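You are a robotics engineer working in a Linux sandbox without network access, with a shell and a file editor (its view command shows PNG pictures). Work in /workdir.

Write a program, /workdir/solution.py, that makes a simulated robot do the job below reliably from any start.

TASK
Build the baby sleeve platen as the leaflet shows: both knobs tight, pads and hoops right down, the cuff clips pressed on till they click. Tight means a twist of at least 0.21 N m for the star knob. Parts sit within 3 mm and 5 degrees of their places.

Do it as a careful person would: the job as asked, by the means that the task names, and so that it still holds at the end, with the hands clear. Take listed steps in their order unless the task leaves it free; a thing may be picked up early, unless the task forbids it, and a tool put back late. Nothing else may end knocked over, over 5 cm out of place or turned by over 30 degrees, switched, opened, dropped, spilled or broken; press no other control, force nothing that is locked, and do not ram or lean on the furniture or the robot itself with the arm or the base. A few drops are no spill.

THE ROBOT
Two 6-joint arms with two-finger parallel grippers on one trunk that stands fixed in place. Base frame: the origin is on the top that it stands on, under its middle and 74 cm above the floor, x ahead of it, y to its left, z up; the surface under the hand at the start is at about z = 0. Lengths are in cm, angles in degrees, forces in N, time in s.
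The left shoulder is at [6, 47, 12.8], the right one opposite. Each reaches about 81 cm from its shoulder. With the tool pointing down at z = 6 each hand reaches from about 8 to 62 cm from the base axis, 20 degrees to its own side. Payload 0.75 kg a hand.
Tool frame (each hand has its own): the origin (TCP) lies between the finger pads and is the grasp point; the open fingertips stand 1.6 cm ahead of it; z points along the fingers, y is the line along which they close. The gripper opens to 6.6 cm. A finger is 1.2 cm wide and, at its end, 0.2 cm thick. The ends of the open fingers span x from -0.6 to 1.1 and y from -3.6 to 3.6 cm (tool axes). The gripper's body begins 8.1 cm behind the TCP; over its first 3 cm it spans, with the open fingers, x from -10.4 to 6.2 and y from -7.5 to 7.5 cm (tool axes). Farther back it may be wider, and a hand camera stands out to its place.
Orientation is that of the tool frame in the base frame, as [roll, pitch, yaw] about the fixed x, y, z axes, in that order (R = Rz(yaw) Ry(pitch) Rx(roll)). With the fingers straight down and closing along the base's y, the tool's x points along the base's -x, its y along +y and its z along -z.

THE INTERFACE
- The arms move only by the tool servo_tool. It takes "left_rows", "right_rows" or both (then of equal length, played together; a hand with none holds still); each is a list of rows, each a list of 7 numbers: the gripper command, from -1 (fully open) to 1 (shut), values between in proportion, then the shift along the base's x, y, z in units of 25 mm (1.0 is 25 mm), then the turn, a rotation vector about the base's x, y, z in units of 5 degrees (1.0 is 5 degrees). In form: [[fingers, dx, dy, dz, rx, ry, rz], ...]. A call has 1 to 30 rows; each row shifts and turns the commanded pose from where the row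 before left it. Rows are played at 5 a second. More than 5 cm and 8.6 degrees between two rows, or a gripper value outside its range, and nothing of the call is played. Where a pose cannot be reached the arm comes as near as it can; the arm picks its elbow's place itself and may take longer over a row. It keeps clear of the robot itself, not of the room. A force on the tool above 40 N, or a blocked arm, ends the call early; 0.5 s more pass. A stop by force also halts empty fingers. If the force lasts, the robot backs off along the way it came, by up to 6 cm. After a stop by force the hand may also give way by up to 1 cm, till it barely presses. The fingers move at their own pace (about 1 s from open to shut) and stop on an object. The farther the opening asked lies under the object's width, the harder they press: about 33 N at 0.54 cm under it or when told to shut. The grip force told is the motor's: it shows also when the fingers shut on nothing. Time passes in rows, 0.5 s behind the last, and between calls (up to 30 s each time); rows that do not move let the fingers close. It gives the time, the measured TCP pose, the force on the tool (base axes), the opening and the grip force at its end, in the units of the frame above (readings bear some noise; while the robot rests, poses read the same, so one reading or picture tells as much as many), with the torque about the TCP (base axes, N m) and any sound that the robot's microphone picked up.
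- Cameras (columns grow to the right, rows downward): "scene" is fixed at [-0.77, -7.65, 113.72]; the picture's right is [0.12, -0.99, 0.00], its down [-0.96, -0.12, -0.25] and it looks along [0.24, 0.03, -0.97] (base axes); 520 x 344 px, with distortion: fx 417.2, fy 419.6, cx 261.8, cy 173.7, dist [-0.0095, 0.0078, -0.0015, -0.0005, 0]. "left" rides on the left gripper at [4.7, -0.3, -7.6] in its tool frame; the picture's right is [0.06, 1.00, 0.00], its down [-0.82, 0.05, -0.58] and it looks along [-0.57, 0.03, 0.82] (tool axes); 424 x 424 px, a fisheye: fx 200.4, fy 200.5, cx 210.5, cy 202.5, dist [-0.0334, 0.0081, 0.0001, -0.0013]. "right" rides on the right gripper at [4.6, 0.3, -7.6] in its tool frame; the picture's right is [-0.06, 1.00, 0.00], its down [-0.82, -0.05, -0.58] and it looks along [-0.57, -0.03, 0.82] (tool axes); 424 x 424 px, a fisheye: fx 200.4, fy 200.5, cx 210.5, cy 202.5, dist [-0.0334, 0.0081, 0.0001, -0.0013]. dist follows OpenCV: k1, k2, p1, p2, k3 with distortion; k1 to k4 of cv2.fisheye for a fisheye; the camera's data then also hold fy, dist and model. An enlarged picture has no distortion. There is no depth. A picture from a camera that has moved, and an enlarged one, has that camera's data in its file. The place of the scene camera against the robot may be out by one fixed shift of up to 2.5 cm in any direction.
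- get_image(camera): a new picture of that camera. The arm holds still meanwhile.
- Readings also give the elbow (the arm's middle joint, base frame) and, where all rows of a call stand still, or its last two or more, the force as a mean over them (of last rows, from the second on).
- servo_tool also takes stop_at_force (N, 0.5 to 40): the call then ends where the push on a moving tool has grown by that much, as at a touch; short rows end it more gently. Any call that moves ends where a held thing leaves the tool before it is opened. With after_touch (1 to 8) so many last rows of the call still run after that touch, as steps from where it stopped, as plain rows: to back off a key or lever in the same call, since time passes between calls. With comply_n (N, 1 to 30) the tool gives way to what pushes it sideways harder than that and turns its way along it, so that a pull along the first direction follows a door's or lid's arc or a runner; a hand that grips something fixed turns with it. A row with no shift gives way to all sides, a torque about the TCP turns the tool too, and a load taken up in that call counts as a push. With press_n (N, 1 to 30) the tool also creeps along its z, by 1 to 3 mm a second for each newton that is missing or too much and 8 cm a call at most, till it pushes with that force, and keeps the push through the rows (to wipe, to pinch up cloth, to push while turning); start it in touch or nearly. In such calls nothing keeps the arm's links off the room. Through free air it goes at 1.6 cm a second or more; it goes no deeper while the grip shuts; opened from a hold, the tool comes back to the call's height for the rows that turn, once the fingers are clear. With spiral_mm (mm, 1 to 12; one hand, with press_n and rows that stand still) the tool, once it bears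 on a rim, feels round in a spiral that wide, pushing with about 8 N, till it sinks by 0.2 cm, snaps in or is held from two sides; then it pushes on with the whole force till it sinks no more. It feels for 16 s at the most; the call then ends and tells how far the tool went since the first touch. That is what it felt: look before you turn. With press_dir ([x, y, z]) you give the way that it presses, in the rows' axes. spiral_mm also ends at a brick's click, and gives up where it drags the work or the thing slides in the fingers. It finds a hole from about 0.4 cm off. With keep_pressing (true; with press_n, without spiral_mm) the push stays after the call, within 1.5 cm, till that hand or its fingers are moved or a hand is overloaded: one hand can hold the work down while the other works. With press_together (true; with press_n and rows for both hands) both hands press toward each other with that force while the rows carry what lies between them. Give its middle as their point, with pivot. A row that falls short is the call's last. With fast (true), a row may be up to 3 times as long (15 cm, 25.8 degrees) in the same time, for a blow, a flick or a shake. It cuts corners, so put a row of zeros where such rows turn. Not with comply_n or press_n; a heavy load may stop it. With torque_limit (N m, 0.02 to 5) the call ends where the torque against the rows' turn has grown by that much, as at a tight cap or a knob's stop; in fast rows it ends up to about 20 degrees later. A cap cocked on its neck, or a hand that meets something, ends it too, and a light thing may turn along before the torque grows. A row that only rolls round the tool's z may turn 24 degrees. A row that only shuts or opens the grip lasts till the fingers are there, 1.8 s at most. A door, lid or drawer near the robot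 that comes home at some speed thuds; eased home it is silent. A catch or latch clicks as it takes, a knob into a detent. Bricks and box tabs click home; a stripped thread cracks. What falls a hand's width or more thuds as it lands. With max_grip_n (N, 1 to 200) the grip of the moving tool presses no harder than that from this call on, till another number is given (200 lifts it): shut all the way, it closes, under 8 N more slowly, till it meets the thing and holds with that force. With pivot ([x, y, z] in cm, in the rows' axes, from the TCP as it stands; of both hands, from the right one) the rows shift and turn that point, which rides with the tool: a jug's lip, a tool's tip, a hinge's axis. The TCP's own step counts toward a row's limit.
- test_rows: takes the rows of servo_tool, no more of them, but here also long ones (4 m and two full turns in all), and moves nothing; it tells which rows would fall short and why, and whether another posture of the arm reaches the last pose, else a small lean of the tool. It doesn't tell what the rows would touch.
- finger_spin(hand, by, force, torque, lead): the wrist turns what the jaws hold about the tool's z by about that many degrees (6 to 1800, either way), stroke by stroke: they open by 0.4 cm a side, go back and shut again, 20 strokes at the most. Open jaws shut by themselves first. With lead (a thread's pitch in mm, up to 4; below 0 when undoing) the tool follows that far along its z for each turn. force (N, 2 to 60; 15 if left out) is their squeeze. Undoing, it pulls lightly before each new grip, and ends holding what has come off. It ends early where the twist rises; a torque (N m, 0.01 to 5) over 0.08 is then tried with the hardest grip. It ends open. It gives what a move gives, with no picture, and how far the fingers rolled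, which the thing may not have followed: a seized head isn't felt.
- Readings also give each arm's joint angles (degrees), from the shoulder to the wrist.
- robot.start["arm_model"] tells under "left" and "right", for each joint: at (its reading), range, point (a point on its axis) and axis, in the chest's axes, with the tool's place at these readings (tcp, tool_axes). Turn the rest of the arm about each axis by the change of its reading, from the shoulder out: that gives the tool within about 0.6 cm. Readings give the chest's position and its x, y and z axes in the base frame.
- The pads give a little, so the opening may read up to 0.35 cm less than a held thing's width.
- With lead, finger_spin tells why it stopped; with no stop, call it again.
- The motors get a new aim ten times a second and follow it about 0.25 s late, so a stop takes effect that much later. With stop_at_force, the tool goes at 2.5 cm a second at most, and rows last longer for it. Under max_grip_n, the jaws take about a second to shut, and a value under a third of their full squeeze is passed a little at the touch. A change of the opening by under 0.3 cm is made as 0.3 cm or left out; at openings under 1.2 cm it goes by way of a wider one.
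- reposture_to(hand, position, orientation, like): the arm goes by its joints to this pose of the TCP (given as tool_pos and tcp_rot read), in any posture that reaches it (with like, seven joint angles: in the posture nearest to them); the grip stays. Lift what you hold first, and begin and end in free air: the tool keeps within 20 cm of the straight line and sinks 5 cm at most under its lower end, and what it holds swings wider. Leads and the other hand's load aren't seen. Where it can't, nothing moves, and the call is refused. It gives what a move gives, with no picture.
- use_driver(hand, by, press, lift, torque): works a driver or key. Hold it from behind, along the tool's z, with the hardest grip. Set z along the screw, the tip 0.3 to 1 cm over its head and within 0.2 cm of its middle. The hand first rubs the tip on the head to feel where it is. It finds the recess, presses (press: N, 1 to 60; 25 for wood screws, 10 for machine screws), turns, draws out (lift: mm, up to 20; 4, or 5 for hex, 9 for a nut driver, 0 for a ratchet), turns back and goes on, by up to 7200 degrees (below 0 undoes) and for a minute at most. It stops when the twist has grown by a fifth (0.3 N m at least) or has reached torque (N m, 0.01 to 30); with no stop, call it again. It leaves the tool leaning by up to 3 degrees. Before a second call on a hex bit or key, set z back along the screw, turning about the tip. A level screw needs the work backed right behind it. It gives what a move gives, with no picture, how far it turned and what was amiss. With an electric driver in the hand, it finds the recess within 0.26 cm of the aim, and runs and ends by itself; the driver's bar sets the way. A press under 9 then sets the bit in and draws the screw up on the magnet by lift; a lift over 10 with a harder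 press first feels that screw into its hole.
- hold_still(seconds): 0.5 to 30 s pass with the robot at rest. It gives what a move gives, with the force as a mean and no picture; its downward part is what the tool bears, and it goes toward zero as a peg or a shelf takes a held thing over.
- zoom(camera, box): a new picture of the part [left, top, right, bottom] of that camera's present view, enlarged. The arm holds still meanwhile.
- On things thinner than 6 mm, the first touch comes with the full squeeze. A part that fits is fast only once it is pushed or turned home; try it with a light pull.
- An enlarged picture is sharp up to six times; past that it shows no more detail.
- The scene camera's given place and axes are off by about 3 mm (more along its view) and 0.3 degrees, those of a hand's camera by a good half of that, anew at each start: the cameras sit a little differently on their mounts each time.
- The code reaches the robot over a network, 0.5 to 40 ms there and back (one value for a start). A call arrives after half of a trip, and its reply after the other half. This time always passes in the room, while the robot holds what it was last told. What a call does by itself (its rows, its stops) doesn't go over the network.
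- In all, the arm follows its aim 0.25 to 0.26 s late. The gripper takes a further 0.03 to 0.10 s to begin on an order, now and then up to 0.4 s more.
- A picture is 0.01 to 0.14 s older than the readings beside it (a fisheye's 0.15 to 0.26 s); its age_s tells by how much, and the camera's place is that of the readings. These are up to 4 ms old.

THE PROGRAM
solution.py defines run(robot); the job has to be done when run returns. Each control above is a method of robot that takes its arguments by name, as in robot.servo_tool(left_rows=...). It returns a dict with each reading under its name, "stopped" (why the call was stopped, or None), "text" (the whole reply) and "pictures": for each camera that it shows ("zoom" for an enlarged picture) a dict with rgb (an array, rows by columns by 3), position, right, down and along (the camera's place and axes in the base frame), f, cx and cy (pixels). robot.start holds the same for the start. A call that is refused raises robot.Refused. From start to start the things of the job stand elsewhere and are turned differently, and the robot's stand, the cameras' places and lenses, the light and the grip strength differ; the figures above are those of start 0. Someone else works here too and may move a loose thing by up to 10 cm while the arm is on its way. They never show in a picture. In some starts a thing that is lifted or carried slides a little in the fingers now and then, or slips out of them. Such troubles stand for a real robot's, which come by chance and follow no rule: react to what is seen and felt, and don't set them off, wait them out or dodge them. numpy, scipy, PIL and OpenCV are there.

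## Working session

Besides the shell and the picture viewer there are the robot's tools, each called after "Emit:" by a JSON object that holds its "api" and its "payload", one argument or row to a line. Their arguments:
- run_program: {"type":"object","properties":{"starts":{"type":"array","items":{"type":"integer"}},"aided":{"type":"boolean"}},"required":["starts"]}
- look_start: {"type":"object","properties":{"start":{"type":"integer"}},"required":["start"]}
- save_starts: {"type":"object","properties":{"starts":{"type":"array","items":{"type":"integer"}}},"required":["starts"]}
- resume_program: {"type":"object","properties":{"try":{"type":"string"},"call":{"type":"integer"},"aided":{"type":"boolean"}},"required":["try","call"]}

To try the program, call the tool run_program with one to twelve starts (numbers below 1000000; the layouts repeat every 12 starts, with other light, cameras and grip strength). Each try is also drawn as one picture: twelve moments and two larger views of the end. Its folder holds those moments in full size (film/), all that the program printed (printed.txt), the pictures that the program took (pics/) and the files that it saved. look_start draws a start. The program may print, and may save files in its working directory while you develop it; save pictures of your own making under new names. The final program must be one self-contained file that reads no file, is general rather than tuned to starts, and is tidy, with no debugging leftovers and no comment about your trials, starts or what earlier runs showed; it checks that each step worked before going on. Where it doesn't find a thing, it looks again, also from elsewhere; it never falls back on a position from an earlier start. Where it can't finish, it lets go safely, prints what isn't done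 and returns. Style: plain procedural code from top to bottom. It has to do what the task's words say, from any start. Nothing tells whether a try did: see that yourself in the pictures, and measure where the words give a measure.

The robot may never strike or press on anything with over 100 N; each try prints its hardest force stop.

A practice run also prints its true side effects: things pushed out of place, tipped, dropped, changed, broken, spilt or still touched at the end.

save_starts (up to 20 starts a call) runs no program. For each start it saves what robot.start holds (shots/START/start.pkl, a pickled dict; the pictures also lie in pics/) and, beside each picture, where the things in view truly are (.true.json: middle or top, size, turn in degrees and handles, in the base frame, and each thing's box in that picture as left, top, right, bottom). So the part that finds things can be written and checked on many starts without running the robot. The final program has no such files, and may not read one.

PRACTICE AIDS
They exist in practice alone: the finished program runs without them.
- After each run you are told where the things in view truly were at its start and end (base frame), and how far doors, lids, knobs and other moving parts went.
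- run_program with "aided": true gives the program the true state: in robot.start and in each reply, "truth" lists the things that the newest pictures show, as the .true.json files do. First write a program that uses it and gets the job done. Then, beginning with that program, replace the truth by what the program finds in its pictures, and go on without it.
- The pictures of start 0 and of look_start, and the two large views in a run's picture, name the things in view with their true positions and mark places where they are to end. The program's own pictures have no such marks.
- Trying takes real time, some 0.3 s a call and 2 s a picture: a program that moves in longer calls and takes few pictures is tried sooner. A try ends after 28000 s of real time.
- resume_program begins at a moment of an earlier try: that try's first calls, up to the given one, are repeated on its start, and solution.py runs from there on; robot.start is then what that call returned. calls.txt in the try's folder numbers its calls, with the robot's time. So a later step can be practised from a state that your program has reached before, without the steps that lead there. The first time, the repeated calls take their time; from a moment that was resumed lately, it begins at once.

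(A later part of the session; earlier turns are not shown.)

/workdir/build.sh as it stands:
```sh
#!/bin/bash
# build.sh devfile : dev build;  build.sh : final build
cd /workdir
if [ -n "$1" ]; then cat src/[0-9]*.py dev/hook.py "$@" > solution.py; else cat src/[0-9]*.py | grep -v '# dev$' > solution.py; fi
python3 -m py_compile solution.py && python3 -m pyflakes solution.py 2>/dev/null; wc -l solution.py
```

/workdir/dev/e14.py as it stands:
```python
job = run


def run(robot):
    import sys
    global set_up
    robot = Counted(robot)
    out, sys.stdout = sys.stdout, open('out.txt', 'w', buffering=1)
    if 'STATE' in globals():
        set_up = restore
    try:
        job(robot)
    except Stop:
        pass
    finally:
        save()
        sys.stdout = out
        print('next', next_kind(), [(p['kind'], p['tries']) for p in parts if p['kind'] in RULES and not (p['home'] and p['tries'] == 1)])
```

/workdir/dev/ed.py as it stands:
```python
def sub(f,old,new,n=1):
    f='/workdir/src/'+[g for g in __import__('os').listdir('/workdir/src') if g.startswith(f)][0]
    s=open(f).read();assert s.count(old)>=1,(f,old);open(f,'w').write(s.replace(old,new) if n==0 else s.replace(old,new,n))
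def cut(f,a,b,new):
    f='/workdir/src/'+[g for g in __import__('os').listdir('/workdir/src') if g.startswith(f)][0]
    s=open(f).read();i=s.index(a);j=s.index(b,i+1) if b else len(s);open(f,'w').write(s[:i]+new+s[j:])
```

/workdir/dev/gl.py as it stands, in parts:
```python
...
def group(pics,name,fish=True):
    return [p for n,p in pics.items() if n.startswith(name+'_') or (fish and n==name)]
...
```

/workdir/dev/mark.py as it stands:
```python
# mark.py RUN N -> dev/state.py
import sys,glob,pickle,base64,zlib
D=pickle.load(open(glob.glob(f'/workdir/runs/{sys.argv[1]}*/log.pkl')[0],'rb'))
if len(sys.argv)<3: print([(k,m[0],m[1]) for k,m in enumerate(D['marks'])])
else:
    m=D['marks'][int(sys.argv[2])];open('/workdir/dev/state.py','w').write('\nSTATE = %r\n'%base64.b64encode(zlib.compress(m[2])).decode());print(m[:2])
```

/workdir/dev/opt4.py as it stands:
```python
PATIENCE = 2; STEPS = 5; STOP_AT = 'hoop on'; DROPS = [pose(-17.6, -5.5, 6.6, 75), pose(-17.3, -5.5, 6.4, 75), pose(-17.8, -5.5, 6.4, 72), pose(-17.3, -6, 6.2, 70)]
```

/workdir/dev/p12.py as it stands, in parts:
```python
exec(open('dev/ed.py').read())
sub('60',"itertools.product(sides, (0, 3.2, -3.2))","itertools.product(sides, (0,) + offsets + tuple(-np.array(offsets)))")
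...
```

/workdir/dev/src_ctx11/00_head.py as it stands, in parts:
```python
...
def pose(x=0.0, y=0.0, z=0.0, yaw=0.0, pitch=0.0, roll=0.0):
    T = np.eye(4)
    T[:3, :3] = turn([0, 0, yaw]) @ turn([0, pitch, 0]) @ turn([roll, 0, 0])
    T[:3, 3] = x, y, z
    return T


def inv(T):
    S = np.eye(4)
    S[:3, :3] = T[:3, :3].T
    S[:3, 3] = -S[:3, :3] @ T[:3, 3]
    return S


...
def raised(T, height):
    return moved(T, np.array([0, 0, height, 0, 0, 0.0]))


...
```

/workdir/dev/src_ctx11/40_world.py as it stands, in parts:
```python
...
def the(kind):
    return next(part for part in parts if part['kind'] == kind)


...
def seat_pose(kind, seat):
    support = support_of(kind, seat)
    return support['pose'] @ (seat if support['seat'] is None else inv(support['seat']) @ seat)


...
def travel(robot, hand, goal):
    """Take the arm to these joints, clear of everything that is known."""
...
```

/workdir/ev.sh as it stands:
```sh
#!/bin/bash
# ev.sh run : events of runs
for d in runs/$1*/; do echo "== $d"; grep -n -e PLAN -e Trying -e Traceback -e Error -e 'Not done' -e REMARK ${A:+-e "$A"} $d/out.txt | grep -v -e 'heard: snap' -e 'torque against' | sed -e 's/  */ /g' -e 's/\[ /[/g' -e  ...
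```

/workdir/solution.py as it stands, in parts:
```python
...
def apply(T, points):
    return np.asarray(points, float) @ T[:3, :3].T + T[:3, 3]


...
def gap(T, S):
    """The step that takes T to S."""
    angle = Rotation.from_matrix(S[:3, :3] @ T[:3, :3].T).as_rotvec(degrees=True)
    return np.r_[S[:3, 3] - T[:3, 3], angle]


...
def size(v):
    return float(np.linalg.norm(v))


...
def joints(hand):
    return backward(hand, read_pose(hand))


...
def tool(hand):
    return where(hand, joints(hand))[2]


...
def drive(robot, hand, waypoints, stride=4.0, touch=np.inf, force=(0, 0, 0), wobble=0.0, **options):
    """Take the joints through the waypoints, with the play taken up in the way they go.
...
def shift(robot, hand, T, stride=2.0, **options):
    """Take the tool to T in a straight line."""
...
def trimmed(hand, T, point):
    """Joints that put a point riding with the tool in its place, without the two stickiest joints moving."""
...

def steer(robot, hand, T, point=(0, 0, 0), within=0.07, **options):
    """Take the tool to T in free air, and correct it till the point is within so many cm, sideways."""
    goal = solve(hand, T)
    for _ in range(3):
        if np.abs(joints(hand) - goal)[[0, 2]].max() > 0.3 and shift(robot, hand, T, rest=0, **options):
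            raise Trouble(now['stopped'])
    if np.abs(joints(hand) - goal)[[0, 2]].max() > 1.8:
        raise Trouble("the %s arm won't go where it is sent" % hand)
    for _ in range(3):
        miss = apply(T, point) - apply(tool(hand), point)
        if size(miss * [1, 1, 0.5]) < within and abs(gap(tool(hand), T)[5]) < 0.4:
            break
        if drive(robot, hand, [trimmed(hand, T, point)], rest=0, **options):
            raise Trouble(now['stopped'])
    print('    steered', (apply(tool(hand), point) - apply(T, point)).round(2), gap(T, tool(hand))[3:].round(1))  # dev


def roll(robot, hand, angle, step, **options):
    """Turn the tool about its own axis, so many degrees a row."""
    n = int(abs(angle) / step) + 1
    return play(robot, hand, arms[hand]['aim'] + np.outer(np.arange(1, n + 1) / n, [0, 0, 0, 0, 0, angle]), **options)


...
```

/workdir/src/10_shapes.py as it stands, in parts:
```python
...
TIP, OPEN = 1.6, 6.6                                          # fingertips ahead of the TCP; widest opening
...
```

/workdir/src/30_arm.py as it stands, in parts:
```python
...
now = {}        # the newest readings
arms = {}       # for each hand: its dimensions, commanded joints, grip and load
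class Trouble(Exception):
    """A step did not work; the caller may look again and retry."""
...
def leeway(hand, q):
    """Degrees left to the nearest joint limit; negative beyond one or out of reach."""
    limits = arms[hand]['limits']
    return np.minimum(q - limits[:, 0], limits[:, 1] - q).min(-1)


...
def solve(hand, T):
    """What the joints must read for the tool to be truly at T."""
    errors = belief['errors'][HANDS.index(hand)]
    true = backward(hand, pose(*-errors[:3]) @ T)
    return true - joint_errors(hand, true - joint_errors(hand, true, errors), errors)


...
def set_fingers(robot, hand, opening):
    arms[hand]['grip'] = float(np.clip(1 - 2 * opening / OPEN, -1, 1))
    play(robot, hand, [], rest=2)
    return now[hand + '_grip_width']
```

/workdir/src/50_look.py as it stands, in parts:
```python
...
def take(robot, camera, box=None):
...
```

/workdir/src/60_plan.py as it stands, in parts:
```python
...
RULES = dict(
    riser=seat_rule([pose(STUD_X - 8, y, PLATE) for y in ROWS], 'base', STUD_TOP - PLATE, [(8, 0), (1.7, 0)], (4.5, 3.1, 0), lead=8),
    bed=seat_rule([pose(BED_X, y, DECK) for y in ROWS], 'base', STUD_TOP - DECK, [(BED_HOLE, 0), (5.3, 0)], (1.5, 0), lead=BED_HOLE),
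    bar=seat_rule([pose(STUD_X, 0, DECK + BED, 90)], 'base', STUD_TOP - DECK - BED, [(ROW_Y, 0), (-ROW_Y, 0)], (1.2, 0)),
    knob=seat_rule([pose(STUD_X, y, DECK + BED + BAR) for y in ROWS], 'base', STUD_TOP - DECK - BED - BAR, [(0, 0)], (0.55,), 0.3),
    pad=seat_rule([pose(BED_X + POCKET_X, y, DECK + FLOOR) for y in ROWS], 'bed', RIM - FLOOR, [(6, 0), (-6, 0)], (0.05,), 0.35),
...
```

Emit:
{"api": "resume_program", "payload": {
  "try": "048_start48",
  "call": 1473,
  "aided": true
}}

```text
start 48: the program ran to its end; ended at 2555 s after 248 calls; force stops 0; side effects: bp hoop1 is still touched; picture: runs/054_start48/film.png
truly, at the start (base frame, cm): platen base middle [20.5, -1.9, 3.2], turned 94.0 degrees; bed riser middle [28.1, 26.2, 1.5], turned -87.0 degrees; sleeve bed middle [18.5, 25.5, 0.8], turned -81.0 degrees; bed pad middle [44.2, 3.2, 0.5], turned -171.0 degrees; small hoop middle [44.4, 30.7, 0.7], turned 171.0 degrees; bed riser middle [1.6, -26.8, 1.5], turned -70.0 degrees; sleeve bed middle [23.1, -33.6, 0.8], turned -85.0 degrees; bed pad middle [34.9, -15.5, 0.5], turned -100.0 degrees; small hoop middle [38.7, -35.5, 0.7], turned 175.0 degrees; bridge bar middle [42.7, -18.2, 0.5], turned -180.0 degrees; cuff clip middle [34.6, 42.1, 0.8], turned -172.0 degrees; star knob middle [46.5, 46.5, 1.2], turned -146.0 degrees; cuff clip middle [38.8, -48.4, 0.8], turned -112.0 degrees; star knob middle [44.9, -48.5, 1.2], turned -3.0 degrees; folded teal shirt middle [36.2, 89.7, 6.5], turned -90.0 degrees
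truly, at the end (base frame, cm): platen base middle [28.6, -1.4, 3.2], turned 88.0 degrees; bed riser middle [33.1, -1.4, 2.5], turned 88.0 degrees; sleeve bed middle [32.9, -4.9, 4.8], turned 88.0 degrees; bed pad middle [23.7, -8.9, 5.7], turned 88.0 degrees; small hoop middle [44.7, 30.6, 0.7], turned 171.0 degrees; bed riser middle [24.1, -1.0, 2.5], turned 88.0 degrees; sleeve bed middle [23.9, -4.5, 4.8], turned 88.0 degrees; bed pad middle [32.7, -9.3, 5.7], turned -92.0 degrees; small hoop middle [32.8, -9.3, 5.1], turned 88.0 degrees; bridge bar middle [28.8, 6.9, 4.9], turned -92.0 degrees; cuff clip middle [34.6, 42.1, 0.8], turned -172.0 degrees; star knob middle [24.4, 7.0, 6.5], turned -74.0 degrees; cuff clip middle [38.8, -48.4, 0.8], turned -112.0 degrees; star knob middle [33.4, 6.6, 6.5], turned -2.0 degrees; leaflet middle [65.3, -0.6, 13.3], turned -87.0 degrees
next hoop [('hoop', 0), ('hoop', 0), ('bar', 2), ('knob', 2), ('clip', 0), ('clip', 0)]
```

```bash
cd /workdir; W=150 ./ev.sh 054; grep -n -e astray -e 'TRUE' -e 'measure hoop' -e edge-on -e 'load hoop' -e 'closed in' -e width runs/054*/out.txt | grep -v '44.7, 30.6' | cut -c1-220 | head -50
```

```text
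== runs/054_start48/
200:hoop R 69 >[25.9 -48. 2.3] 14.8 t 2387.0; 241:hoop R 7 t2456.8; 
10:   TRUE small hoop [32.9, -20.0, 0.7] 1.0 0 [0.0, 1.3]
24:  measure hoop [ 0.02  0.02  0.06 -0.1  -0.23  0.01] 0.88 313 [0.88, 0.7, 0.74, 0.6, 0.65]
33:  measure hoop [-0.    0.01  0.02  0.02 -0.12  0.04] 0.91 292 [0.91]
42:  measure hoop [-0.    0.01  0.02  0.25 -0.01 -0.02] 0.93 273 [0.93]
44:  closed in [ 0.01 -0.06 -0.05 -0.64 -0.22  0.3 ]
45:  width 5.77 29.3
55:   TRUE small hoop [32.9, -19.5, 2.8] 12.0 59 [0.0, 5.7]
195:  astray hoop [(np.float32(1.76), array([ 31.9, -17.6,   3.3]), -168, 61), (np.float32(1.29), array([ 31.9, -17.5,   2.6]), -167, 42)]
207:  edge-on hoop 0.82
215:  edge-on hoop 0.84
223:  edge-on hoop 0.75
225:  closed in [-0.17 -0.08 -0.23 -0.27 -0.35  0.04]
226:  width 1.23 29.2
234:  load hoop [0. 0. 0. 0. 0. 0.] 0.0 0 
248:  measure hoop [-0.31 -0.23  0.09 -0.23  0.04 10.36] 0.83 336 [0.83, 0.63, 0.67, 0.34, 0.59]
257:  measure hoop [-0.    0.01  0.01 -0.09 -0.14  0.04] 0.87 308 [0.87]
265:  measure hoop [-0.    0.01  0.01 -0.08 -0.06  0.02] 0.99 314 [0.99]
267:  closed in [-0.03 -0.05 -0.04  0.09  0.33 -0.11]
268:  width 5.77 29.1
269:  load hoop [ 0.01 -0.01 -0.05  0.09  0.17 -0.1 ] 0.93 462 
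279:  load hoop [ 0.03 -0.01  0.44 -0.01  0.24 -0.1 ] 0.96 485 SLIPPED
286:  load hoop [-0.   -0.    0.   -0.06 -0.02  0.02] 0.97 497 
294:  load hoop [-0.01  0.    0.02 -0.09 -0.2  -0.02] 0.76 374 
```

```bash
cd /workdir; echo "PATIENCE = 3; STEPS = 5; STOP_AT = 'hoop on'; DROPS = [pose(-6, -3, 8.5, 25)]" > dev/opt4.py; ./build.sh dev/state.py dev/drop.py dev/opt4.py dev/e14.py
```

```text
2706 solution.py
```

Emit:
{"api": "resume_program", "payload": {
  "try": "048_start48",
  "call": 1473,
  "aided": true
}}

```text
start 48: the program ran to its end; ended at 2442 s after 163 calls; force stops 0; side effects: bp hoop1 is still touched; picture: runs/055_start48/film.png
truly, at the start (base frame, cm): platen base middle [20.5, -1.9, 3.2], turned 94.0 degrees; bed riser middle [28.1, 26.2, 1.5], turned -87.0 degrees; sleeve bed middle [18.5, 25.5, 0.8], turned -81.0 degrees; bed pad middle [44.2, 3.2, 0.5], turned -171.0 degrees; small hoop middle [44.4, 30.7, 0.7], turned 171.0 degrees; bed riser middle [1.6, -26.8, 1.5], turned -70.0 degrees; sleeve bed middle [23.1, -33.6, 0.8], turned -85.0 degrees; bed pad middle [34.9, -15.5, 0.5], turned -100.0 degrees; small hoop middle [38.7, -35.5, 0.7], turned 175.0 degrees; bridge bar middle [42.7, -18.2, 0.5], turned -180.0 degrees; cuff clip middle [34.6, 42.1, 0.8], turned -172.0 degrees; star knob middle [46.5, 46.5, 1.2], turned -146.0 degrees; cuff clip middle [38.8, -48.4, 0.8], turned -112.0 degrees; star knob middle [44.9, -48.5, 1.2], turned -3.0 degrees; folded teal shirt middle [36.2, 89.7, 6.5], turned -90.0 degrees
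truly, at the end (base frame, cm): platen base middle [28.7, -1.3, 3.2], turned 89.0 degrees; bed riser middle [33.2, -1.3, 2.5], turned 89.0 degrees; sleeve bed middle [33.1, -4.7, 4.8], turned 89.0 degrees; bed pad middle [24.0, -8.9, 5.7], turned 89.0 degrees; small hoop middle [44.7, 30.6, 0.7], turned 171.0 degrees; bed riser middle [24.2, -1.0, 2.5], turned 89.0 degrees; sleeve bed middle [24.1, -4.5, 4.8], turned 89.0 degrees; bed pad middle [33.0, -9.2, 5.7], turned -91.0 degrees; small hoop middle [24.0, -8.9, 5.1], turned -91.0 degrees; bridge bar middle [28.9, 7.0, 4.9], turned -91.0 degrees; cuff clip middle [34.6, 42.1, 0.8], turned -172.0 degrees; star knob middle [24.5, 7.0, 6.5], turned -73.0 degrees; cuff clip middle [38.8, -48.4, 0.8], turned -112.0 degrees; star knob middle [33.4, 6.8, 6.5], turned -1.0 degrees; leaflet middle [65.3, -0.6, 13.3], turned -87.0 degrees
next hoop [('hoop', 0), ('hoop', 0), ('bar', 2), ('knob', 2), ('clip', 0), ('clip', 0)]
```

```bash
cd /workdir; W=150 ./ev.sh 055; grep -n -e astray -e 'TRUE' -e 'measure hoop' -e edge-on -e 'closed in' -e width runs/055*/out.txt | grep -v '44.7, 30.6' | cut -c1-220 | head -30;  echo "PATIENCE = 3; STEPS = 5; STOP_AT = 'hoop on'; DROPS = [pose(-4, -10.5, 7.0, 80), pose(-4, -9.5, 7.0, 80), pose(-4, -8.0, 7.0, 10)]" > dev/opt4.py; ./build.sh dev/state.py dev/drop.py dev/opt4.py dev/e14.py
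```

```text
== runs/055_start48/
134:hoop R 0 t2349.0; 
10:   TRUE small hoop [31.3, -7.3, 6.7] -68.0 18 [4.2, 9.2]
129:  astray hoop [(np.float32(1.76), array([30.5, -5.7,  6.7]), 112, 17), (np.float32(1.75), array([30.5, -5.7,  6.7]), 112, 17), (np.float32(1.75), array([30.5, -5.7,  6.7]), 112, 17), (np.float32(1.74), array([30.5, -
141:  measure hoop [-0.06  0.03 -0.05 -0.34  0.9  -0.44] 0.91 354 [0.91, 0.75, 0.71, 0.68, 0.61]
149:  measure hoop [-0.01 -0.02  0.04  0.96 -0.96  0.05] 0.94 343 [0.94]
157:  measure hoop [ 0.    0.01  0.02 -0.08 -0.4   0.09] 0.98 307 [0.98]
159:  closed in [-0.05 -0.02 -0.18  0.05  0.05 -0.03]
160:  width 5.77 28.9
2706 solution.py
```

Emit:
{"api": "resume_program", "payload": {
  "try": "048_start48",
  "call": 1473,
  "aided": true
}}

```text
start 48: the program ran to its end; ended at 2474 s after 174 calls; force stops 0; side effects: bp bed1 is still touched; bp hoop1 is still touched; picture: runs/056_start48/film.png
truly, at the start (base frame, cm): platen base middle [20.5, -1.9, 3.2], turned 94.0 degrees; bed riser middle [28.1, 26.2, 1.5], turned -87.0 degrees; sleeve bed middle [18.5, 25.5, 0.8], turned -81.0 degrees; bed pad middle [44.2, 3.2, 0.5], turned -171.0 degrees; small hoop middle [44.4, 30.7, 0.7], turned 171.0 degrees; bed riser middle [1.6, -26.8, 1.5], turned -70.0 degrees; sleeve bed middle [23.1, -33.6, 0.8], turned -85.0 degrees; bed pad middle [34.9, -15.5, 0.5], turned -100.0 degrees; small hoop middle [38.7, -35.5, 0.7], turned 175.0 degrees; bridge bar middle [42.7, -18.2, 0.5], turned -180.0 degrees; cuff clip middle [34.6, 42.1, 0.8], turned -172.0 degrees; star knob middle [46.5, 46.5, 1.2], turned -146.0 degrees; cuff clip middle [38.8, -48.4, 0.8], turned -112.0 degrees; star knob middle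 [44.9, -48.5, 1.2], turned -3.0 degrees; folded teal shirt middle [36.2, 89.7, 6.5], turned -90.0 degrees
truly, at the end (base frame, cm): platen base middle [28.7, -1.3, 3.2], turned 89.0 degrees; bed riser middle [33.2, -1.3, 2.5], turned 89.0 degrees; sleeve bed middle [33.1, -4.7, 4.8], turned 89.0 degrees; bed pad middle [24.0, -8.9, 5.7], turned 89.0 degrees; small hoop middle [44.7, 30.6, 0.7], turned 171.0 degrees; sleeve bed middle [24.1, -4.5, 4.8], turned 89.0 degrees; bed pad middle [33.0, -9.2, 5.7], turned -91.0 degrees; small hoop middle [24.0, -8.9, 5.2], turned -92.0 degrees; bridge bar middle [28.9, 7.0, 4.9], turned -91.0 degrees; cuff clip middle [34.6, 42.1, 0.8], turned -172.0 degrees; star knob middle [24.5, 7.0, 6.5], turned -73.0 degrees; cuff clip middle [38.8, -48.4, 0.8], turned -112.0 degrees; star knob middle [33.4, 6.8, 6.5], turned -1.0 degrees; leaflet middle [65.3, -0.6, 13.3], turned -87.0 degrees
next hoop [('hoop', 0), ('hoop', 0), ('bar', 2), ('knob', 2), ('clip', 0), ('clip', 0)]
```

```bash
cd /workdir; W=150 ./ev.sh 056; grep -n -e astray -e 'TRUE' -e 'measure hoop' -e edge-on -e 'closed in' -e width runs/056*/out.txt | grep -v '44.7, 30.6' | cut -c1-220 | head -30
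```

```text
== runs/056_start48/
145:hoop L 11 t2351.8; 
10:   TRUE small hoop [40.0, -5.1, 4.1] -15.0 27 [-0.3, 8.6]
140:  astray hoop [(np.float32(2.12), array([39.1, -3.6,  4. ]), 164, 27), (np.float32(2.09), array([39.1, -3.6,  4. ]), 164, 27), (np.float32(2.04), array([39.1, -3.6,  4. ]), 164, 27), (np.float32(2.03), array([39.1, -
153:  measure hoop [ 0.07  0.   -0.2  -1.1   0.56  0.84] 0.95 375 [0.95, 0.77, 0.81, 0.68, 0.7]
161:  measure hoop [-0.02  0.04 -0.26  1.02 -0.85 -0.51] 0.93 353 [0.93]
169:  measure hoop [ 0.01 -0.02 -0.1  -0.64 -0.42  0.15] 0.98 301 [0.98]
171:  closed in [ 0.   -0.02 -0.26  0.59  0.28 -0.17]
172:  width 5.77 28.9
```

```bash
cd /workdir; cp -r src dev/src_ctx12; cat > dev/drop2.py <<'E'
_build_in = build_in
def build_in(robot, hand, seat):
    part = arms[hand]['load']
    kind = part['kind']
    if DROP_KINDS.get(kind):
        dx, dy, dz = DROP_KINDS[kind].pop(0)
        dy *= np.sign(seat[1, 3]) or 1
        goal = pose(*the('base')['pose'][:3, :3] @ (dx, dy, dz)) @ raised(seat_pose(kind, seat), RULES[kind]['entry']) @ inv(part['grip'])
        if leeway(hand, solve(hand, goal)) < 0:
            goal = raised(seat_pose(kind, seat), RULES[kind]['entry'] + dz) @ inv(part['grip'])
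        travel(robot, hand, solve(hand, goal))
        set_fingers(robot, hand, OPEN)
        now.update(robot.hold_still(seconds=1.0))
        take(robot, hand)
        raise Trouble('DROPPED the %s' % kind)
    _build_in(robot, hand, seat)
E
python3 dev/mark.py 050_start67 | tr ')' '\n' | grep -e knob -e clip -e bar | tr '\n' ' '; python3 dev/mark.py 050_start67 22
```

```text
, (17, 'bar', 546 , (18, 'bar held', 569 , (19, 'bar', 584 , (20, 'bar held', 611 , (21, 'bar on', 641 , (22, 'knob', 660 , (23, 'knob held', 679 , (24, 'knob on', 706 , (25, 'knob', 837 , (26, 'knob held', 858 , (27, 'knob', 859 , (28, 'knob held', 903 , (29, 'knob', 917 , (30, 'knob held', 941 , (31, 'knob', 952 , (32, 'knob held', 973 , (33, 'knob on', 998 , (46, 'clip', 1459 , (47, 'clip held', 1477 , (48, 'clip', 1488 , (49, 'clip held', 1507 , (50, 'clip on', 1559 , (51, 'clip', 1575 , (52, 'clip held', 1594 , (53, 'clip', 1605 , (54, 'clip held', 1623 , (55, 'clip', 1634 , (56, 'clip held', 1657 , (57, 'clip on', 1715 ('knob', 660)
```

```bash
cd /workdir; echo "PATIENCE = 12; STEPS = 32; DROP_KINDS = dict(knob=[(-3, -1, 4), (-7, -3.5, 4)], pad=[(2, 2.5, 4)], clip=[(-1.5, -2.5, 4), (-7, -1, 4)])" > dev/opt4.py; ./build.sh dev/state.py dev/drop2.py dev/opt4.py dev/e14.py
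```

```text
2694 solution.py
```

Emit:
{"api": "resume_program", "payload": {
  "try": "050_start67",
  "call": 660,
  "aided": true
}}

```text
start 67: the program ran to its end; ended at 2959 s after 1061 calls; force stops 4, the hardest at 47 N; side effects: none; picture: runs/057_start67/film.png
truly, at the start (base frame, cm): platen base middle [19.6, 2.0, 3.2], turned 122.0 degrees; bed riser middle [7.0, 26.5, 1.5], turned 112.0 degrees; sleeve bed middle [22.9, 31.8, 0.8], turned -93.0 degrees; bed pad middle [42.9, 14.0, 0.5], turned -87.0 degrees; small hoop middle [38.7, 33.7, 0.7], turned -146.0 degrees; bed riser middle [44.5, -25.6, 1.5], turned -83.0 degrees; sleeve bed middle [13.5, -27.3, 0.8], turned -51.0 degrees; bed pad middle [36.1, -5.4, 0.5], turned -90.0 degrees; small hoop middle [33.3, -23.3, 0.7], turned -91.0 degrees; bridge bar middle [44.6, -7.4, 0.5], turned -22.0 degrees; cuff clip middle [47.2, 51.3, 0.8], turned -61.0 degrees; star knob middle [34.4, 49.3, 1.2], turned -142.0 degrees; cuff clip middle [27.8, -41.4, 0.8], turned 177.0 degrees; star knob middle [46.1, -41.4, 1.2], turned 158.0 degrees; folded teal shirt middle [36.2, 99.7, 6.5], turned -90.0 degrees; folded teal shirt middle [37.4, 98.8, 3.9], turned -89.0 degrees
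truly, at the end (base frame, cm): platen base middle [26.1, 5.9, 3.2], turned 113.0 degrees; bed riser middle [30.0, 7.9, 2.5], turned 113.0 degrees; sleeve bed middle [35.4, 7.3, 3.9], turned 136.0 degrees; bed pad middle [42.9, 14.0, 0.5], turned -87.0 degrees; small hoop middle [38.7, 33.7, 0.7], turned -146.0 degrees; bed riser middle [21.8, 4.4, 2.5], turned 113.0 degrees; sleeve bed middle [23.3, 1.0, 4.8], turned 113.0 degrees; bed pad middle [25.6, -25.9, 0.5], turned -90.0 degrees; small hoop middle [33.3, -23.3, 0.7], turned -91.0 degrees; bridge bar middle [27.8, 13.5, 6.1], turned -102.0 degrees; star knob middle [24.3, 6.9, 2.2], turned 3.0 degrees; cuff clip middle [27.8, -41.4, 0.8], turned 177.0 degrees; star knob middle [26.8, 5.1, 2.2], turned 114.0 degrees
next knob [('hoop', 0), ('hoop', 0), ('pad', 0), ('pad', 0), ('knob', 1), ('knob', 0), ('clip', 0), ('clip', 0)]
```

```bash
cd /workdir; W=110 ./ev.sh 057 | grep -v 'REMARK' | head -40; grep -n -A3 -e DROPPED -e astray runs/057*/out.txt | grep -e TRUE -e astray -e DROP | cut -c1-200 | head -40
```

```text
== runs/057_start67/
3:knob L 0 t931.1; 39:Trying again: DROPPED the knob; 
214:Trying again: stopped in row 1 (L hand): the force on the tool passed its limit at 41 N ; 
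365:knob L 3 >[24. 36. 0.] 15.5 t 1526.7; 378:Trying again: the knob is not where it was; 
531:knob L 23 >[24. 36. 0.] 16.2 t 1844.3; 564:Trying again: the hand can't get to the knob; 
719:knob L 1 >[24. 36. 0.] 13.7 t 2160.5; 766:knob L 20 t2239.5; 802:Trying again: DROPPED the knob; 
988:Trying again: stopped in row 9 (R hand): the held thing L the tool; the commanded pose is now the measured; 
999:knob R 23 >[15. -12. 0.] 29.9 t 2567.9; 1029:Trying again: the hand can't get to the knob; 
1133:knob L 15 t2705.9; 1203:Trying again: can't make out the knob on its stud; 
1207:knob L ('fasten', 0) [0. 0. 0.] 1.6 t 2788.7; 1217:Trying again: the platen is not where it was; 
1240:Trying again: can't find the base; 
1275:Trying again: can't find the base; 
1310:Trying again: can't find the base; 
1327:Not done: 2 of the knobs, not built in or not seen to be home; 1328:Not done: 2 of the pads, not built in or not seen to be home; 1329:Not done: 2 of the hoops, not built in or not seen to be home; 1330:Not done: 2 of the clips, not built in or not seen to be home; 
39:Trying again: DROPPED the knob
40-   TRUE star knob [28.4, 12.9, 5.7] -58.0 56 [3.5, 7.9]
41-   TRUE star knob [46.1, -41.4, 1.2] 158.0 0 [0.0, 2.3]
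180:  astray knob [(np.float32(2.35), array([26.8, 11.6,  5.9]), -58, 72), (np.float32(2.29), array([27. , 11.8,  5.4]), 131, 3), (np.float32(2.25), array([27.1, 11.8,  5.6]), 114, 4), (np.float32(2.2
354:  astray knob [(np.float32(2.33), array([26.8, 11.5,  5.9]), -56, 73), (np.float32(2.28), array([26.8, 11.6,  5.9]), -62, 76), (np.float32(2.24), array([27. , 11.8,  5.4]), 130, 2), (np.float32(2.
520:  astray knob [(np.float32(2.33), array([26.8, 11.6,  5.9]), -56, 73), (np.float32(2.29), array([27. , 11.8,  5.4]), 130, 5), (np.float32(2.23), array([26.7, 11.7,  6. ]), 172, 79), (np.float32(2.
708:  astray knob [(np.float32(2.37), array([26.8, 11.4,  6. ]), -73, 68), (np.float32(2.35), array([26.7, 11.4,  6. ]), -60, 72), (np.float32(2.33), array([26.7, 11.5,  6. ]), -78, 67), (np.float32(2
802:Trying again: DROPPED the knob
803-   TRUE star knob [24.3, 6.9, 2.2] 3.0 180 [1.0, 3.3]
804-   TRUE star knob [46.1, -41.4, 1.2] 158.0 0 [0.0, 2.3]
942:  astray knob [(np.float32(1.35), array([22.9,  5.5,  1.6]), -56, 81), (np.float32(1.32), array([23.1,  5.6,  1.5]), -93, 83), (np.float32(1.28), array([22.7,  6.1,  1.2]), 139, 5), (np.float32(1.
```

```bash
cd /workdir; sed -n '180,216p;942,1035p' runs/057*/out.txt | grep -v -e surprise -e '\[rec' -e 'orient loose' -e state | cut -c1-190
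```

```text
  astray knob [(np.float32(2.35), array([26.8, 11.6,  5.9]), -58, 72), (np.float32(2.29), array([27. , 11.8,  5.4]), 131, 3), (np.float32(2.25), array([27.1, 11.8,  5.6]), 114, 4), (np.float
PLAN knob left 21 False [24. 36.  0.] 15.1 t 1211.9
  travel right [  0. -20. 100.   0. 100.   0.] ways 1 room 2.7 2.5
  travel left [-31.   9. 112. -60.  71. -37.] ways 1 room 4.8 2.5
  orient platen [-0.    0.09 -0.03  0.03  0.78 -0.28] 0.82 694 sd [0.02 0.02 0.02 0.12 0.15 0.13] [np.float64(0.6), np.float64(0.4)]
  measure knob [ 0.11  0.14 -0.65 12.28 -9.   -1.61] 0.88 163 [0.58, 0.88, 0.87, 0.85, 0.59, 0.45]
  cover 1.0
    steered [ 0.05 -0.05  0.05] [-0.1 -0.4 -0. ]
  orient platen [ 0.05  0.08  0.05  0.26  0.17 -0.2 ] 0.84 803 sd [0.02 0.01 0.01 0.1  0.12 0.12] [np.float64(0.7), np.float64(0.4)]
  measure knob [0.01 0.02 0.1  1.77 0.44 0.91] 0.95 161 [0.48, 0.94, 0.94, 0.94, 0.95, 0.48]
  cover 1.0
   REMARK left [-36.  14. 112. -51.  59. -41.] [-0.4 -0.1  0.6  1.2 -1.1 -0.1] stopped in row 1 (left hand): the force on the tool passed its limit at 41 N (the readings are from after the s
Trying again: stopped in row 1 (left hand): the force on the tool passed its limit at 41 N (the readings are from after the stop); the commanded pose is now the measured one
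   TRUE star knob [28.4, 12.9, 5.7] -58.0 56 [3.5, 7.9]
   TRUE star knob [46.1, -41.4, 1.2] 158.0 0 [0.0, 2.3]
  astray knob [(np.float32(1.35), array([22.9,  5.5,  1.6]), -56, 81), (np.float32(1.32), array([23.1,  5.6,  1.5]), -93, 83), (np.float32(1.28), array([22.7,  6.1,  1.2]), 139, 5), (np.floa
  plan knob [50. 50. 50. 50.]
PLAN knob right 11 False [42.  0.  0.] 27.5 t 2523.0
  travel right [  3.   3. 113.  13.  49. -42.] ways 1 room 4.1 2.5
  orient platen [-0.77  0.37  0.57  1.07 -0.49 -0.41] 0.51 55 sd [0.26 0.58 0.3  0.74 1.25 1.59] [np.float64(-0.3), np.float64(1.2)]
  measure knob [ 0.    0.01  0.04  0.07 -0.14 -0.43] 0.77 136 [0.77, 0.77, 0.77, 0.77, 0.76, 0.38]
  cover 0.85
    steered [-0.05 -0.01 -0.03] [0.2 0.  0. ]
  orient platen [0. 0. 0. 0. 0. 0.] 0.0 0 sd [0.7 0.7 0.7 2.  2.  2. ] [np.float64(-0.3), np.float64(1.2)]
  measure knob [-0.01  0.01  0.03  0.16 -0.39  0.11] 0.91 165 [0.9, 0.89, 0.91, 0.91, 0.91, 0.24]
  cover 0.86
    steered [-0.03  0.07 -0.05] [-0.1  0.2  0.2]
  orient platen [0. 0. 0. 0. 0. 0.] 0.0 0 sd [0.7 0.7 0.7 2.  2.  2. ] [np.float64(-0.3), np.float64(1.2)]
  measure knob [-0.01  0.01  0.03  0.13 -0.17  0.51] 0.9 153 [0.89, 0.89, 0.9, 0.89, 0.88, 0.28]
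  cover 0.86
  closed in [-0.03  0.12 -0.05 -0.16  0.29 -0.16]
  width 2.76 32.5
  MARK 10 knob held call 1356
  travel right [ 55.  45.  47. -11.  74.  29.] ways 2 room 2.6 2.5
   REMARK right [27. 20. 76. -1. 70. -7.] [-24.  -16.2  35.7  13.4 -19.5 -35.3] heard: thud | stopped in row 9 (right hand): the held thing left the tool; the commanded pose is now the measu
Trying again: stopped in row 9 (right hand): the held thing left the tool; the commanded pose is now the measured one
   TRUE star knob [24.3, 6.9, 2.2] 3.0 180 [1.0, 3.3]
   TRUE star knob [48.9, -33.0, 1.4] 136.0 81 [-0.7, 3.4]
  MARK 11 knob call 1357
  travel left [ 15.  -5.  75.   0. 110.   0.] ways 1 room 9.7 2.5
  travel right [  0.  -5.  75.   0. 110.   0.] ways 1 room 3.6 2.5
  find knob [ 47.4 -34.2   1.4] 82 123 0.85 87 0.83 1.0
  find knob [49.5 57.2  1.4] 82 -177 0.35 31 0.0 0.19
  find knob [53.  56.4  1.4] 82 73 0.35 17 0.0 0.12
  plan knob [50. 50. 50. 50.]
PLAN knob right 23 False [ 15. -12.   0.] 29.9 t 2567.9
  travel left [  0. -20. 100.   0. 100.   0.] ways 1 room 10.4 2.5
  travel right [  1.  11. 113.  58.  49. 110.] ways 1 room 3.8 2.5
  orient platen [-0.82  1.14 -0.85 -2.96  1.78 -0.6 ] 0.48 379 sd [0.12 0.23 0.07 0.31 0.31 0.43] [np.float64(-1.3), np.float64(2.3)]
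  measure knob [-0.06  0.08 -0.14 18.23 15.46 -1.81] 0.91 106 [0.91, 0.77, 0.67, 0.65, 0.74, 0.85]
  cover 0.83
    steered [-0.01  0.09 -0.03] [0.4 0.1 0. ]
  orient platen [-0.48  0.18  0.06 -1.1   0.01  0.4 ] 0.43 67 sd [0.21 0.51 0.26 0.82 1.16 0.7 ] [np.float64(-0.3), np.float64(1.2)]
  measure knob [ 0.08 -0.18  0.18  0.31 -0.2  -1.35] 0.95 116 [0.6, 0.79, 0.95, 0.78, 0.65, 0.62]
  cover 0.84
    steered [ 0.24 -0.19  0.75] [ 3.4 -0.5 -0.2]
  orient platen [ 0.02  0.02  0.01  0.01 -0.07 -0.04] 0.17 10 sd [0.32 0.65 0.69 1.98 1.88 0.86] [np.float64(-0.3), np.float64(1.2)]
  measure knob [ 0.04 -0.12  0.09  0.09  0.12 -0.18] 0.9 135 [0.51, 0.8, 0.9, 0.73, 0.58, 0.47]
  cover 0.81
  closed in [ 0.19 -0.09  0.59  2.58 -0.17  0.02]
Trying again: the hand can't get to the knob
   TRUE star knob [24.3, 6.9, 2.2] 3.0 180 [1.0, 3.3]
   TRUE star knob [48.7, -32.9, 1.4] 135.0 82 [-0.7, 3.4]
  MARK 12 knob call 1397
   REMARK right [ -6.  31. 109.  74.  66. 103.] [-0.   0.7  0.  -0.3 -1.5 -0.1] stopped in row 1 (right hand): the force on the tool passed its limit at 47 N (the readings are from after the
  plan knob [50. 50. 50. 50.]
PLAN knob right 14 False [ 15. -12.   0.] 32.4 t 2616.2
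```

```bash
cd /workdir; sed -n '1100,1210p' runs/057*/out.txt | grep -v -e surprise -e '\[rec' -e 'orient loose' | cut -c1-170
```

```text
  measure knob [-0.02 -0.01 -0.    0.17  0.45 -0.39] 0.89 164 [0.88, 0.89, 0.89, 0.89, 0.89, 0.28]
  cover 0.85
    steered [ 0.02  0.   -0.15] [0.5 0.1 0. ]
  orient platen [ 0.05 -0.01  0.04 -0.06  0.05 -0.25] 0.96 22 sd [0.32 0.58 0.48 1.7  1.95 0.67] [np.float64(-0.8), np.float64(1.3)]
  measure knob [-0.01  0.01  0.01  0.54  0.73  0.77] 0.9 151 [0.88, 0.9, 0.88, 0.89, 0.89, 0.27]
  cover 0.85
  closed in [-0.   -0.   -0.24  0.46  0.57 -0.22]
  width 2.62 33.1
  MARK 15 knob held call 1450
  travel left [ -6. -20. 138. -22.  67. 107.] ways 1 room 2.7 2.5
  orient platen [ 0.39  0.51  0.15  0.39 -0.69  0.06] 0.59 226 sd [0.08 0.24 0.11 0.37 0.54 0.7 ] [np.float64(-0.8), np.float64(1.3)]
  load knob [-0.22 -0.02 -0.22 -0.82 -0.63 -0.63] 0.94 134 SLIPPED
    steered [-0.09 -0.08 -0.15] [-0.2  0.3 -0.3]
    lower [ 0.03  0.01  1.12  0.15 -0.12  0.21] [0.3, 0.4, 0.5] None
    lower [-0.01  0.04  0.67  0.09  0.18 -0.  ] [-0.5, -0.5, -0.1] None
    lower [0.   0.03 0.36 0.05 0.09 0.23] [-0.4, 0.3, 2.6] None
    lower [ 0.01 -0.01  0.33 -0.12 -0.16 -0.17] [-4.3, 5.6, 22.4] None
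   REMARK left [ -5.  -7. 146. -27.  49. 117.] [-0.5  1.2  0.4 -0.3 -1.4  0.3] stopped in row 1 (left hand): the force on the tool passed its limit at 40 N (the readings 
  MARK 16 knob call 1462
  plan knob [ 2.9  2.5 50.  50. ]
PLAN knob left 15 True [ 8.2 -4.5  5.4] 2.5 t 2705.9
  travel left [-26. -23. 137.  -1.  65. -66.] ways 1 room 2.9 2.5
  orient platen [0. 0. 0. 0. 0. 0.] 0.0 0 sd [0.7 0.7 0.7 2.  2.  2. ] [np.float64(-0.8), np.float64(1.3)]
  measure knob [ 0.02  0.1  -0.33  0.17 -0.37  1.62] 0.77 132 [0.62, 0.77, 0.76, 0.76, 0.76, 0.28]
  cover 0.86
    steered [-0.02  0.11 -0.02] [0.5 0.2 0.4]
  orient platen [0. 0. 0. 0. 0. 0.] 0.0 0 sd [0.7 0.7 0.7 2.  2.  2. ] [np.float64(-0.8), np.float64(1.3)]
  measure knob [ 0.02  0.05 -0.05  0.85 -0.33 -0.33] 0.77 133 [0.77, 0.76, 0.74, 0.73, 0.73, 0.31]
  cover 0.86
    steered [-0.03 -0.02 -0.12] [-0.1  0.4  0. ]
  orient platen [0. 0. 0. 0. 0. 0.] 0.0 0 sd [0.7 0.7 0.7 2.  2.  2. ] [np.float64(-0.8), np.float64(1.3)]
  measure knob [-0.    0.03 -0.    0.53  0.14 -0.28] 0.83 142 [0.83, 0.81, 0.8, 0.8, 0.8, 0.29]
  cover 0.84
  closed in [-0.01  0.   -0.11  0.08  0.04  0.22]
  width 2.76 33.1
  load knob [ 0.04  0.01  0.02 -0.02  0.16 -0.3 ] 0.89 131 
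  MARK 17 knob held call 1481
  view (array([-0.6, -2.9]), np.float64(0.05))
  travel left [-59.  10.  97.  -1.  72.   3.] ways 1 room 3.7 2.5
  orient platen [-0.15 -0.31 -0.14 -1.21 -0.87 -0.18] 0.57 344 sd [0.02 0.02 0.02 0.2  0.24 0.14] [np.float64(-1.5), np.float64(3.5)]
  load knob [ 0.05  0.01  0.03  0.11  0.76 -1.54] 0.93 167 
  support 6 [ 0.05 -0.05  0.02  0.12  0.01 -0.48] 0.4 374 [0.01 0.01 0.02 0.1  0.17 0.09]
  support 1 [ 0.05 -0.02 -0.12 -0.27 -0.07 -0.47] 0.65 109 [0.02 0.01 0.06 0.21 0.32 0.11]
    steered [-0.    0.01  0.03] [-0.2  0.2 -0.4]
  load knob [ 0.06  0.01  0.02  0.17  0.89 -1.19] 0.95 142 
  support 1 [-0.01  0.01 -0.02  0.    0.   -0.09] 0.4 60 [0.03 0.02 0.06 0.22 0.28 0.12]
    steered [ 0.03 -0.02 -0.02] [-0.1 -0.2 -0.4]
    entered [ 0.15  0.05 -0.17] [0.4, 1.9, 4.5]
    lower [ 0.2  -0.04  0.09 -0.22 -0.58  0.21] [1.3, -1.0, 5.4] None
    lower [ 0.2  -0.03  0.09 -0.13 -0.54  0.21] [0.8, -0.7, 5.9] None
    lower [ 0.2  -0.03  0.09 -0.13 -0.54  0.21] [0.9, -1.1, 6.6] None
    lower [ 0.19 -0.03  0.09 -0.13 -0.54  0.21] [0.7, -0.6, 6.6] None
  load knob [ 0.05  0.01  0.02  0.13  0.87 -1.25] 0.94 141 
  support 1 [ 0.01 -0.01  0.01  0.09 -0.12 -0.07] 0.38 53 [0.04 0.02 0.05 0.24 0.27 0.12]
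  state [[-0.01, 0.21, 0.64]] [ 0.6 -0.   0.3]
  MARK 18 knob on call 1504
  stroke 168.0 [26.04 13.89  8.67] [0.3, -0.2, 6.3] [-0.11, -0.06, 0.04] False
  measure knob [  0.09  -0.42  -0.02  -0.17   0.63 -23.85] 0.12 20 [0.12, 0.12, 0.07, 0.07, 0.1, 0.09]
  knob [  0.09  -0.42  -0.02  -0.17   0.63 -23.85] 0.0 [25.99 13.57  6.42]
   TRUE star knob [24.3, 6.9, 2.2] 3.0 180 [1.0, 3.3]
   TRUE star knob [26.8, 5.1, 2.2] 114.0 180 [1.0, 3.3]
Trying again: can't make out the knob on its stud
   TRUE star knob [24.3, 6.9, 2.2] 3.0 180 [1.0, 3.3]
   TRUE star knob [26.8, 5.1, 2.2] 114.0 180 [1.0, 3.3]
  MARK 19 knob call 1513
PLAN knob left ('fasten', 0) None [0. 0. 0.] 1.6 t 2788.7
  travel left [ -56.    5.   97.   -1.   77. -138.] ways 1 room 4.6 2.5
  orient platen [ 0.06 -0.11  0.31 -0.45 -0.95 -0.11] 0.36 248 sd [0.03 0.05 0.06 0.55 0.39 0.17] [np.float64(-0.9), np.float64(1.3)]
```

```bash
cd /workdir; grep -n -e 'orient platen' -e PLAN -e Trying -e MARK runs/057*/out.txt | sed -n '/knob left 1 False/,/MARK 12/p' | sed -e 's/np.float64//g' -e 's/sd \[[^]]*\]//' | cut -c1-120 | awk '!/ 0.0 0 /' | head -60
```

```text
719:PLAN knob left 1 False [24. 36.  0.] 13.7 t 2160.5
722:  orient platen [-0.02  0.06 -0.01  0.08  0.2   0.07] 0.78 755  [(0.9), (0.7)]
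731:  orient platen [-0.06  0.07 -0.02 -0.2   0.45  0.11] 0.77 531  [(0.9), (0.7)]
740:  orient platen [-0.   -0.03  0.01 -0.63 -0.13 -0.07] 0.65 428  [(0.2), (0.5)]
750:  MARK 6 knob held call 1189
752:  orient platen [-0.19 -0.08  0.04 -1.36 -0.71 -3.26] 0.83 35  [(0.2), (0.9)]
764:  MARK 7 knob call 1202
766:PLAN knob left 20 True [ 8.2 -4.5  5.4] 2.5 t 2239.5
768:  orient platen [-0.09  0.07 -0.29  1.57  0.16 -0.69] 0.69 81  [(0.2), (0.5)]
778:  orient platen [-0.    0.27 -0.02  0.6  -0.08 -0.82] 0.52 273  [(-0.1), (0.5)]
788:  orient platen [-0.06  0.26 -0.05  0.6  -0.22 -1.01] 0.49 155  [(-0.1), (0.5)]
800:  MARK 8 knob held call 1225
802:Trying again: DROPPED the knob
805:  MARK 9 knob call 1229
826:  orient platen [ 0.08 -0.15 -0.06 -0.38 -1.51 -2.35] 0.66 654  [(-2.3), (2.9)]
836:  orient platen [-0.42 -0.51 -0.77 -3.17 -0.88 -1.93] 0.78 642  [(-2.4), (2.5)]
846:  orient platen [ 0.03 -0.24  0.08 -1.24 -1.19 -0.59] 0.48 452  [(-0.3), (-0.5)]
855:  orient platen [-0.07 -0.05 -0.06  0.48 -0.51 -0.79] 0.61 356  [(-0.0), (0.1)]
865:  orient platen [-0.04  0.03  0.02  0.22 -0.45  0.08] 0.54 507  [(-0.1), (0.3)]
874:  orient platen [ 0.05  0.05 -0.09  0.2   0.11 -0.27] 0.55 493  [(-0.4), (0.8)]
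884:  orient platen [-0.47 -0.16  0.26  0.81  0.06  0.12] 0.49 63  [(-0.4), (0.7)]
893:  orient platen [-0.65 -0.04  0.27 -0.98  0.02 -2.21] 0.56 69  [(-0.4), (1.1)]
903:  orient platen [-0.21 -0.33 -0.5  -3.94 -1.47 -1.68] 0.79 759  [(-3.1), (2.2)]
913:  orient platen [-0.18 -0.42 -0.77 -4.14 -1.84 -2.22] 0.8 723  [(-3.4), (1.8)]
923:  orient platen [ 0.14  0.2  -0.12  0.09  0.91 -0.58] 0.63 147  [(-0.3), (1.1)]
954:PLAN knob right 11 False [42.  0.  0.] 27.5 t 2523.0
956:  orient platen [-0.77  0.37  0.57  1.07 -0.49 -0.41] 0.51 55  [(-0.3), (1.2)]
985:  MARK 10 knob held call 1356
987:   REMARK right [27. 20. 76. -1. 70. -7.] [-24.  -16.2  35.7  13.4 -19.5 -35.3] heard: thud | stopped in row 9 (righ
988:Trying again: stopped in row 9 (right hand): the held thing left the tool; the commanded pose is now the measured on
991:  MARK 11 knob call 1357
999:PLAN knob right 23 False [ 15. -12.   0.] 29.9 t 2567.9
1002:  orient platen [-0.82  1.14 -0.85 -2.96  1.78 -0.6 ] 0.48 379  [(-1.3), (2.3)]
1011:  orient platen [-0.48  0.18  0.06 -1.1   0.01  0.4 ] 0.43 67  [(-0.3), (1.2)]
1020:  orient platen [ 0.02  0.02  0.01  0.01 -0.07 -0.04] 0.17 10  [(-0.3), (1.2)]
1029:Trying again: the hand can't get to the knob
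1032:  MARK 12 knob call 1397
```

```bash
cd /workdir; python3 - <<'E'
exec(open('dev/ed.py').read())
cut('30','def steer(','def roll(','''def bears(hand):
    return size(now[hand + '_wrist_force']) > 15


def steer(robot, hand, T, point=(0, 0, 0), within=0.07, **options):
    """Take the tool to T in free air, and correct it till the point is within so many cm, sideways, or it meets something."""
    goal = solve(hand, T)
    for k in range(3):
        if np.abs(joints(hand) - goal)[[0, 2]].max() < 0.3 or (k and bears(hand)):
            break
        if shift(robot, hand, T, rest=0, **options):
            raise Trouble(now['stopped'])
    if np.abs(joints(hand) - goal)[[0, 2]].max() > 1.8:
        raise Trouble("the %s arm won't go where it is sent" % hand)
    for _ in range(3):
        miss = apply(T, point) - apply(tool(hand), point)
        if bears(hand) or (size(miss * [1, 1, 0.5]) < within and abs(gap(tool(hand), T)[5]) < 0.4):
            break
        if drive(robot, hand, [trimmed(hand, T, point)], rest=0):
            raise Trouble(now['stopped'])
    print('    steered', (apply(tool(hand), point) - apply(T, point)).round(2), gap(T, tool(hand))[3:].round(1), bears(hand) * 'BEARS')  # dev


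''')
E
./build.sh; awk 'length>120' solution.py | wc -l; awk 'length>130' solution.py | wc -l; awk 'length>140' solution.py | wc -l; python3 - <<'E'
import re,ast
s=open('/workdir/solution.py').read()
t=ast.parse(s)
names=[n.name for n in t.body if isinstance(n,(ast.FunctionDef,ast.ClassDef))]+[x.id for n in t.body if isinstance(n,ast.Assign) for g in n.targets for x in ast.walk(g) if isinstance(x,ast.Name)]
used=[n.id for n in ast.walk(t) if isinstance(n,ast.Name) and isinstance(n.ctx,ast.Load)]
print([n for n in names if n not in used])
for f in t.body:
    if isinstance(f,ast.FunctionDef):
        st={n.id for n in ast.walk(f) if isinstance(n,ast.Name) and isinstance(n.ctx,ast.Store)}|{a.arg for a in f.args.args}
        ld={n.id for n in ast.walk(f) if isinstance(n,ast.Name) and isinstance(n.ctx,ast.Load)}
        u=st-ld-{'_'}
        if u: print(f.name,u)
E
grep -h -o 'lower.*\] \[[^]]*\]' runs/050*/out.txt | head -0; python3 - <<'E'
import re,glob,numpy as np
F=[]
for f in glob.glob('/workdir/runs/050*/out.txt'):
    for l in open(f):
        m=re.match(r'\s+entered .*\] \[(.*)\]',l)
        if m: F.append(np.linalg.norm(eval(m.group(1))))
print(len(F),np.sort(F).round(1)[::6])
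E
```

```text
2528 solution.py
73
23
3
['run']
find_fingers {'count'}
measure_load {'doubt'}
58 [0.2 0.9 1.2 1.4 1.5 1.9 2.2 2.6 3.6 4.2]
```

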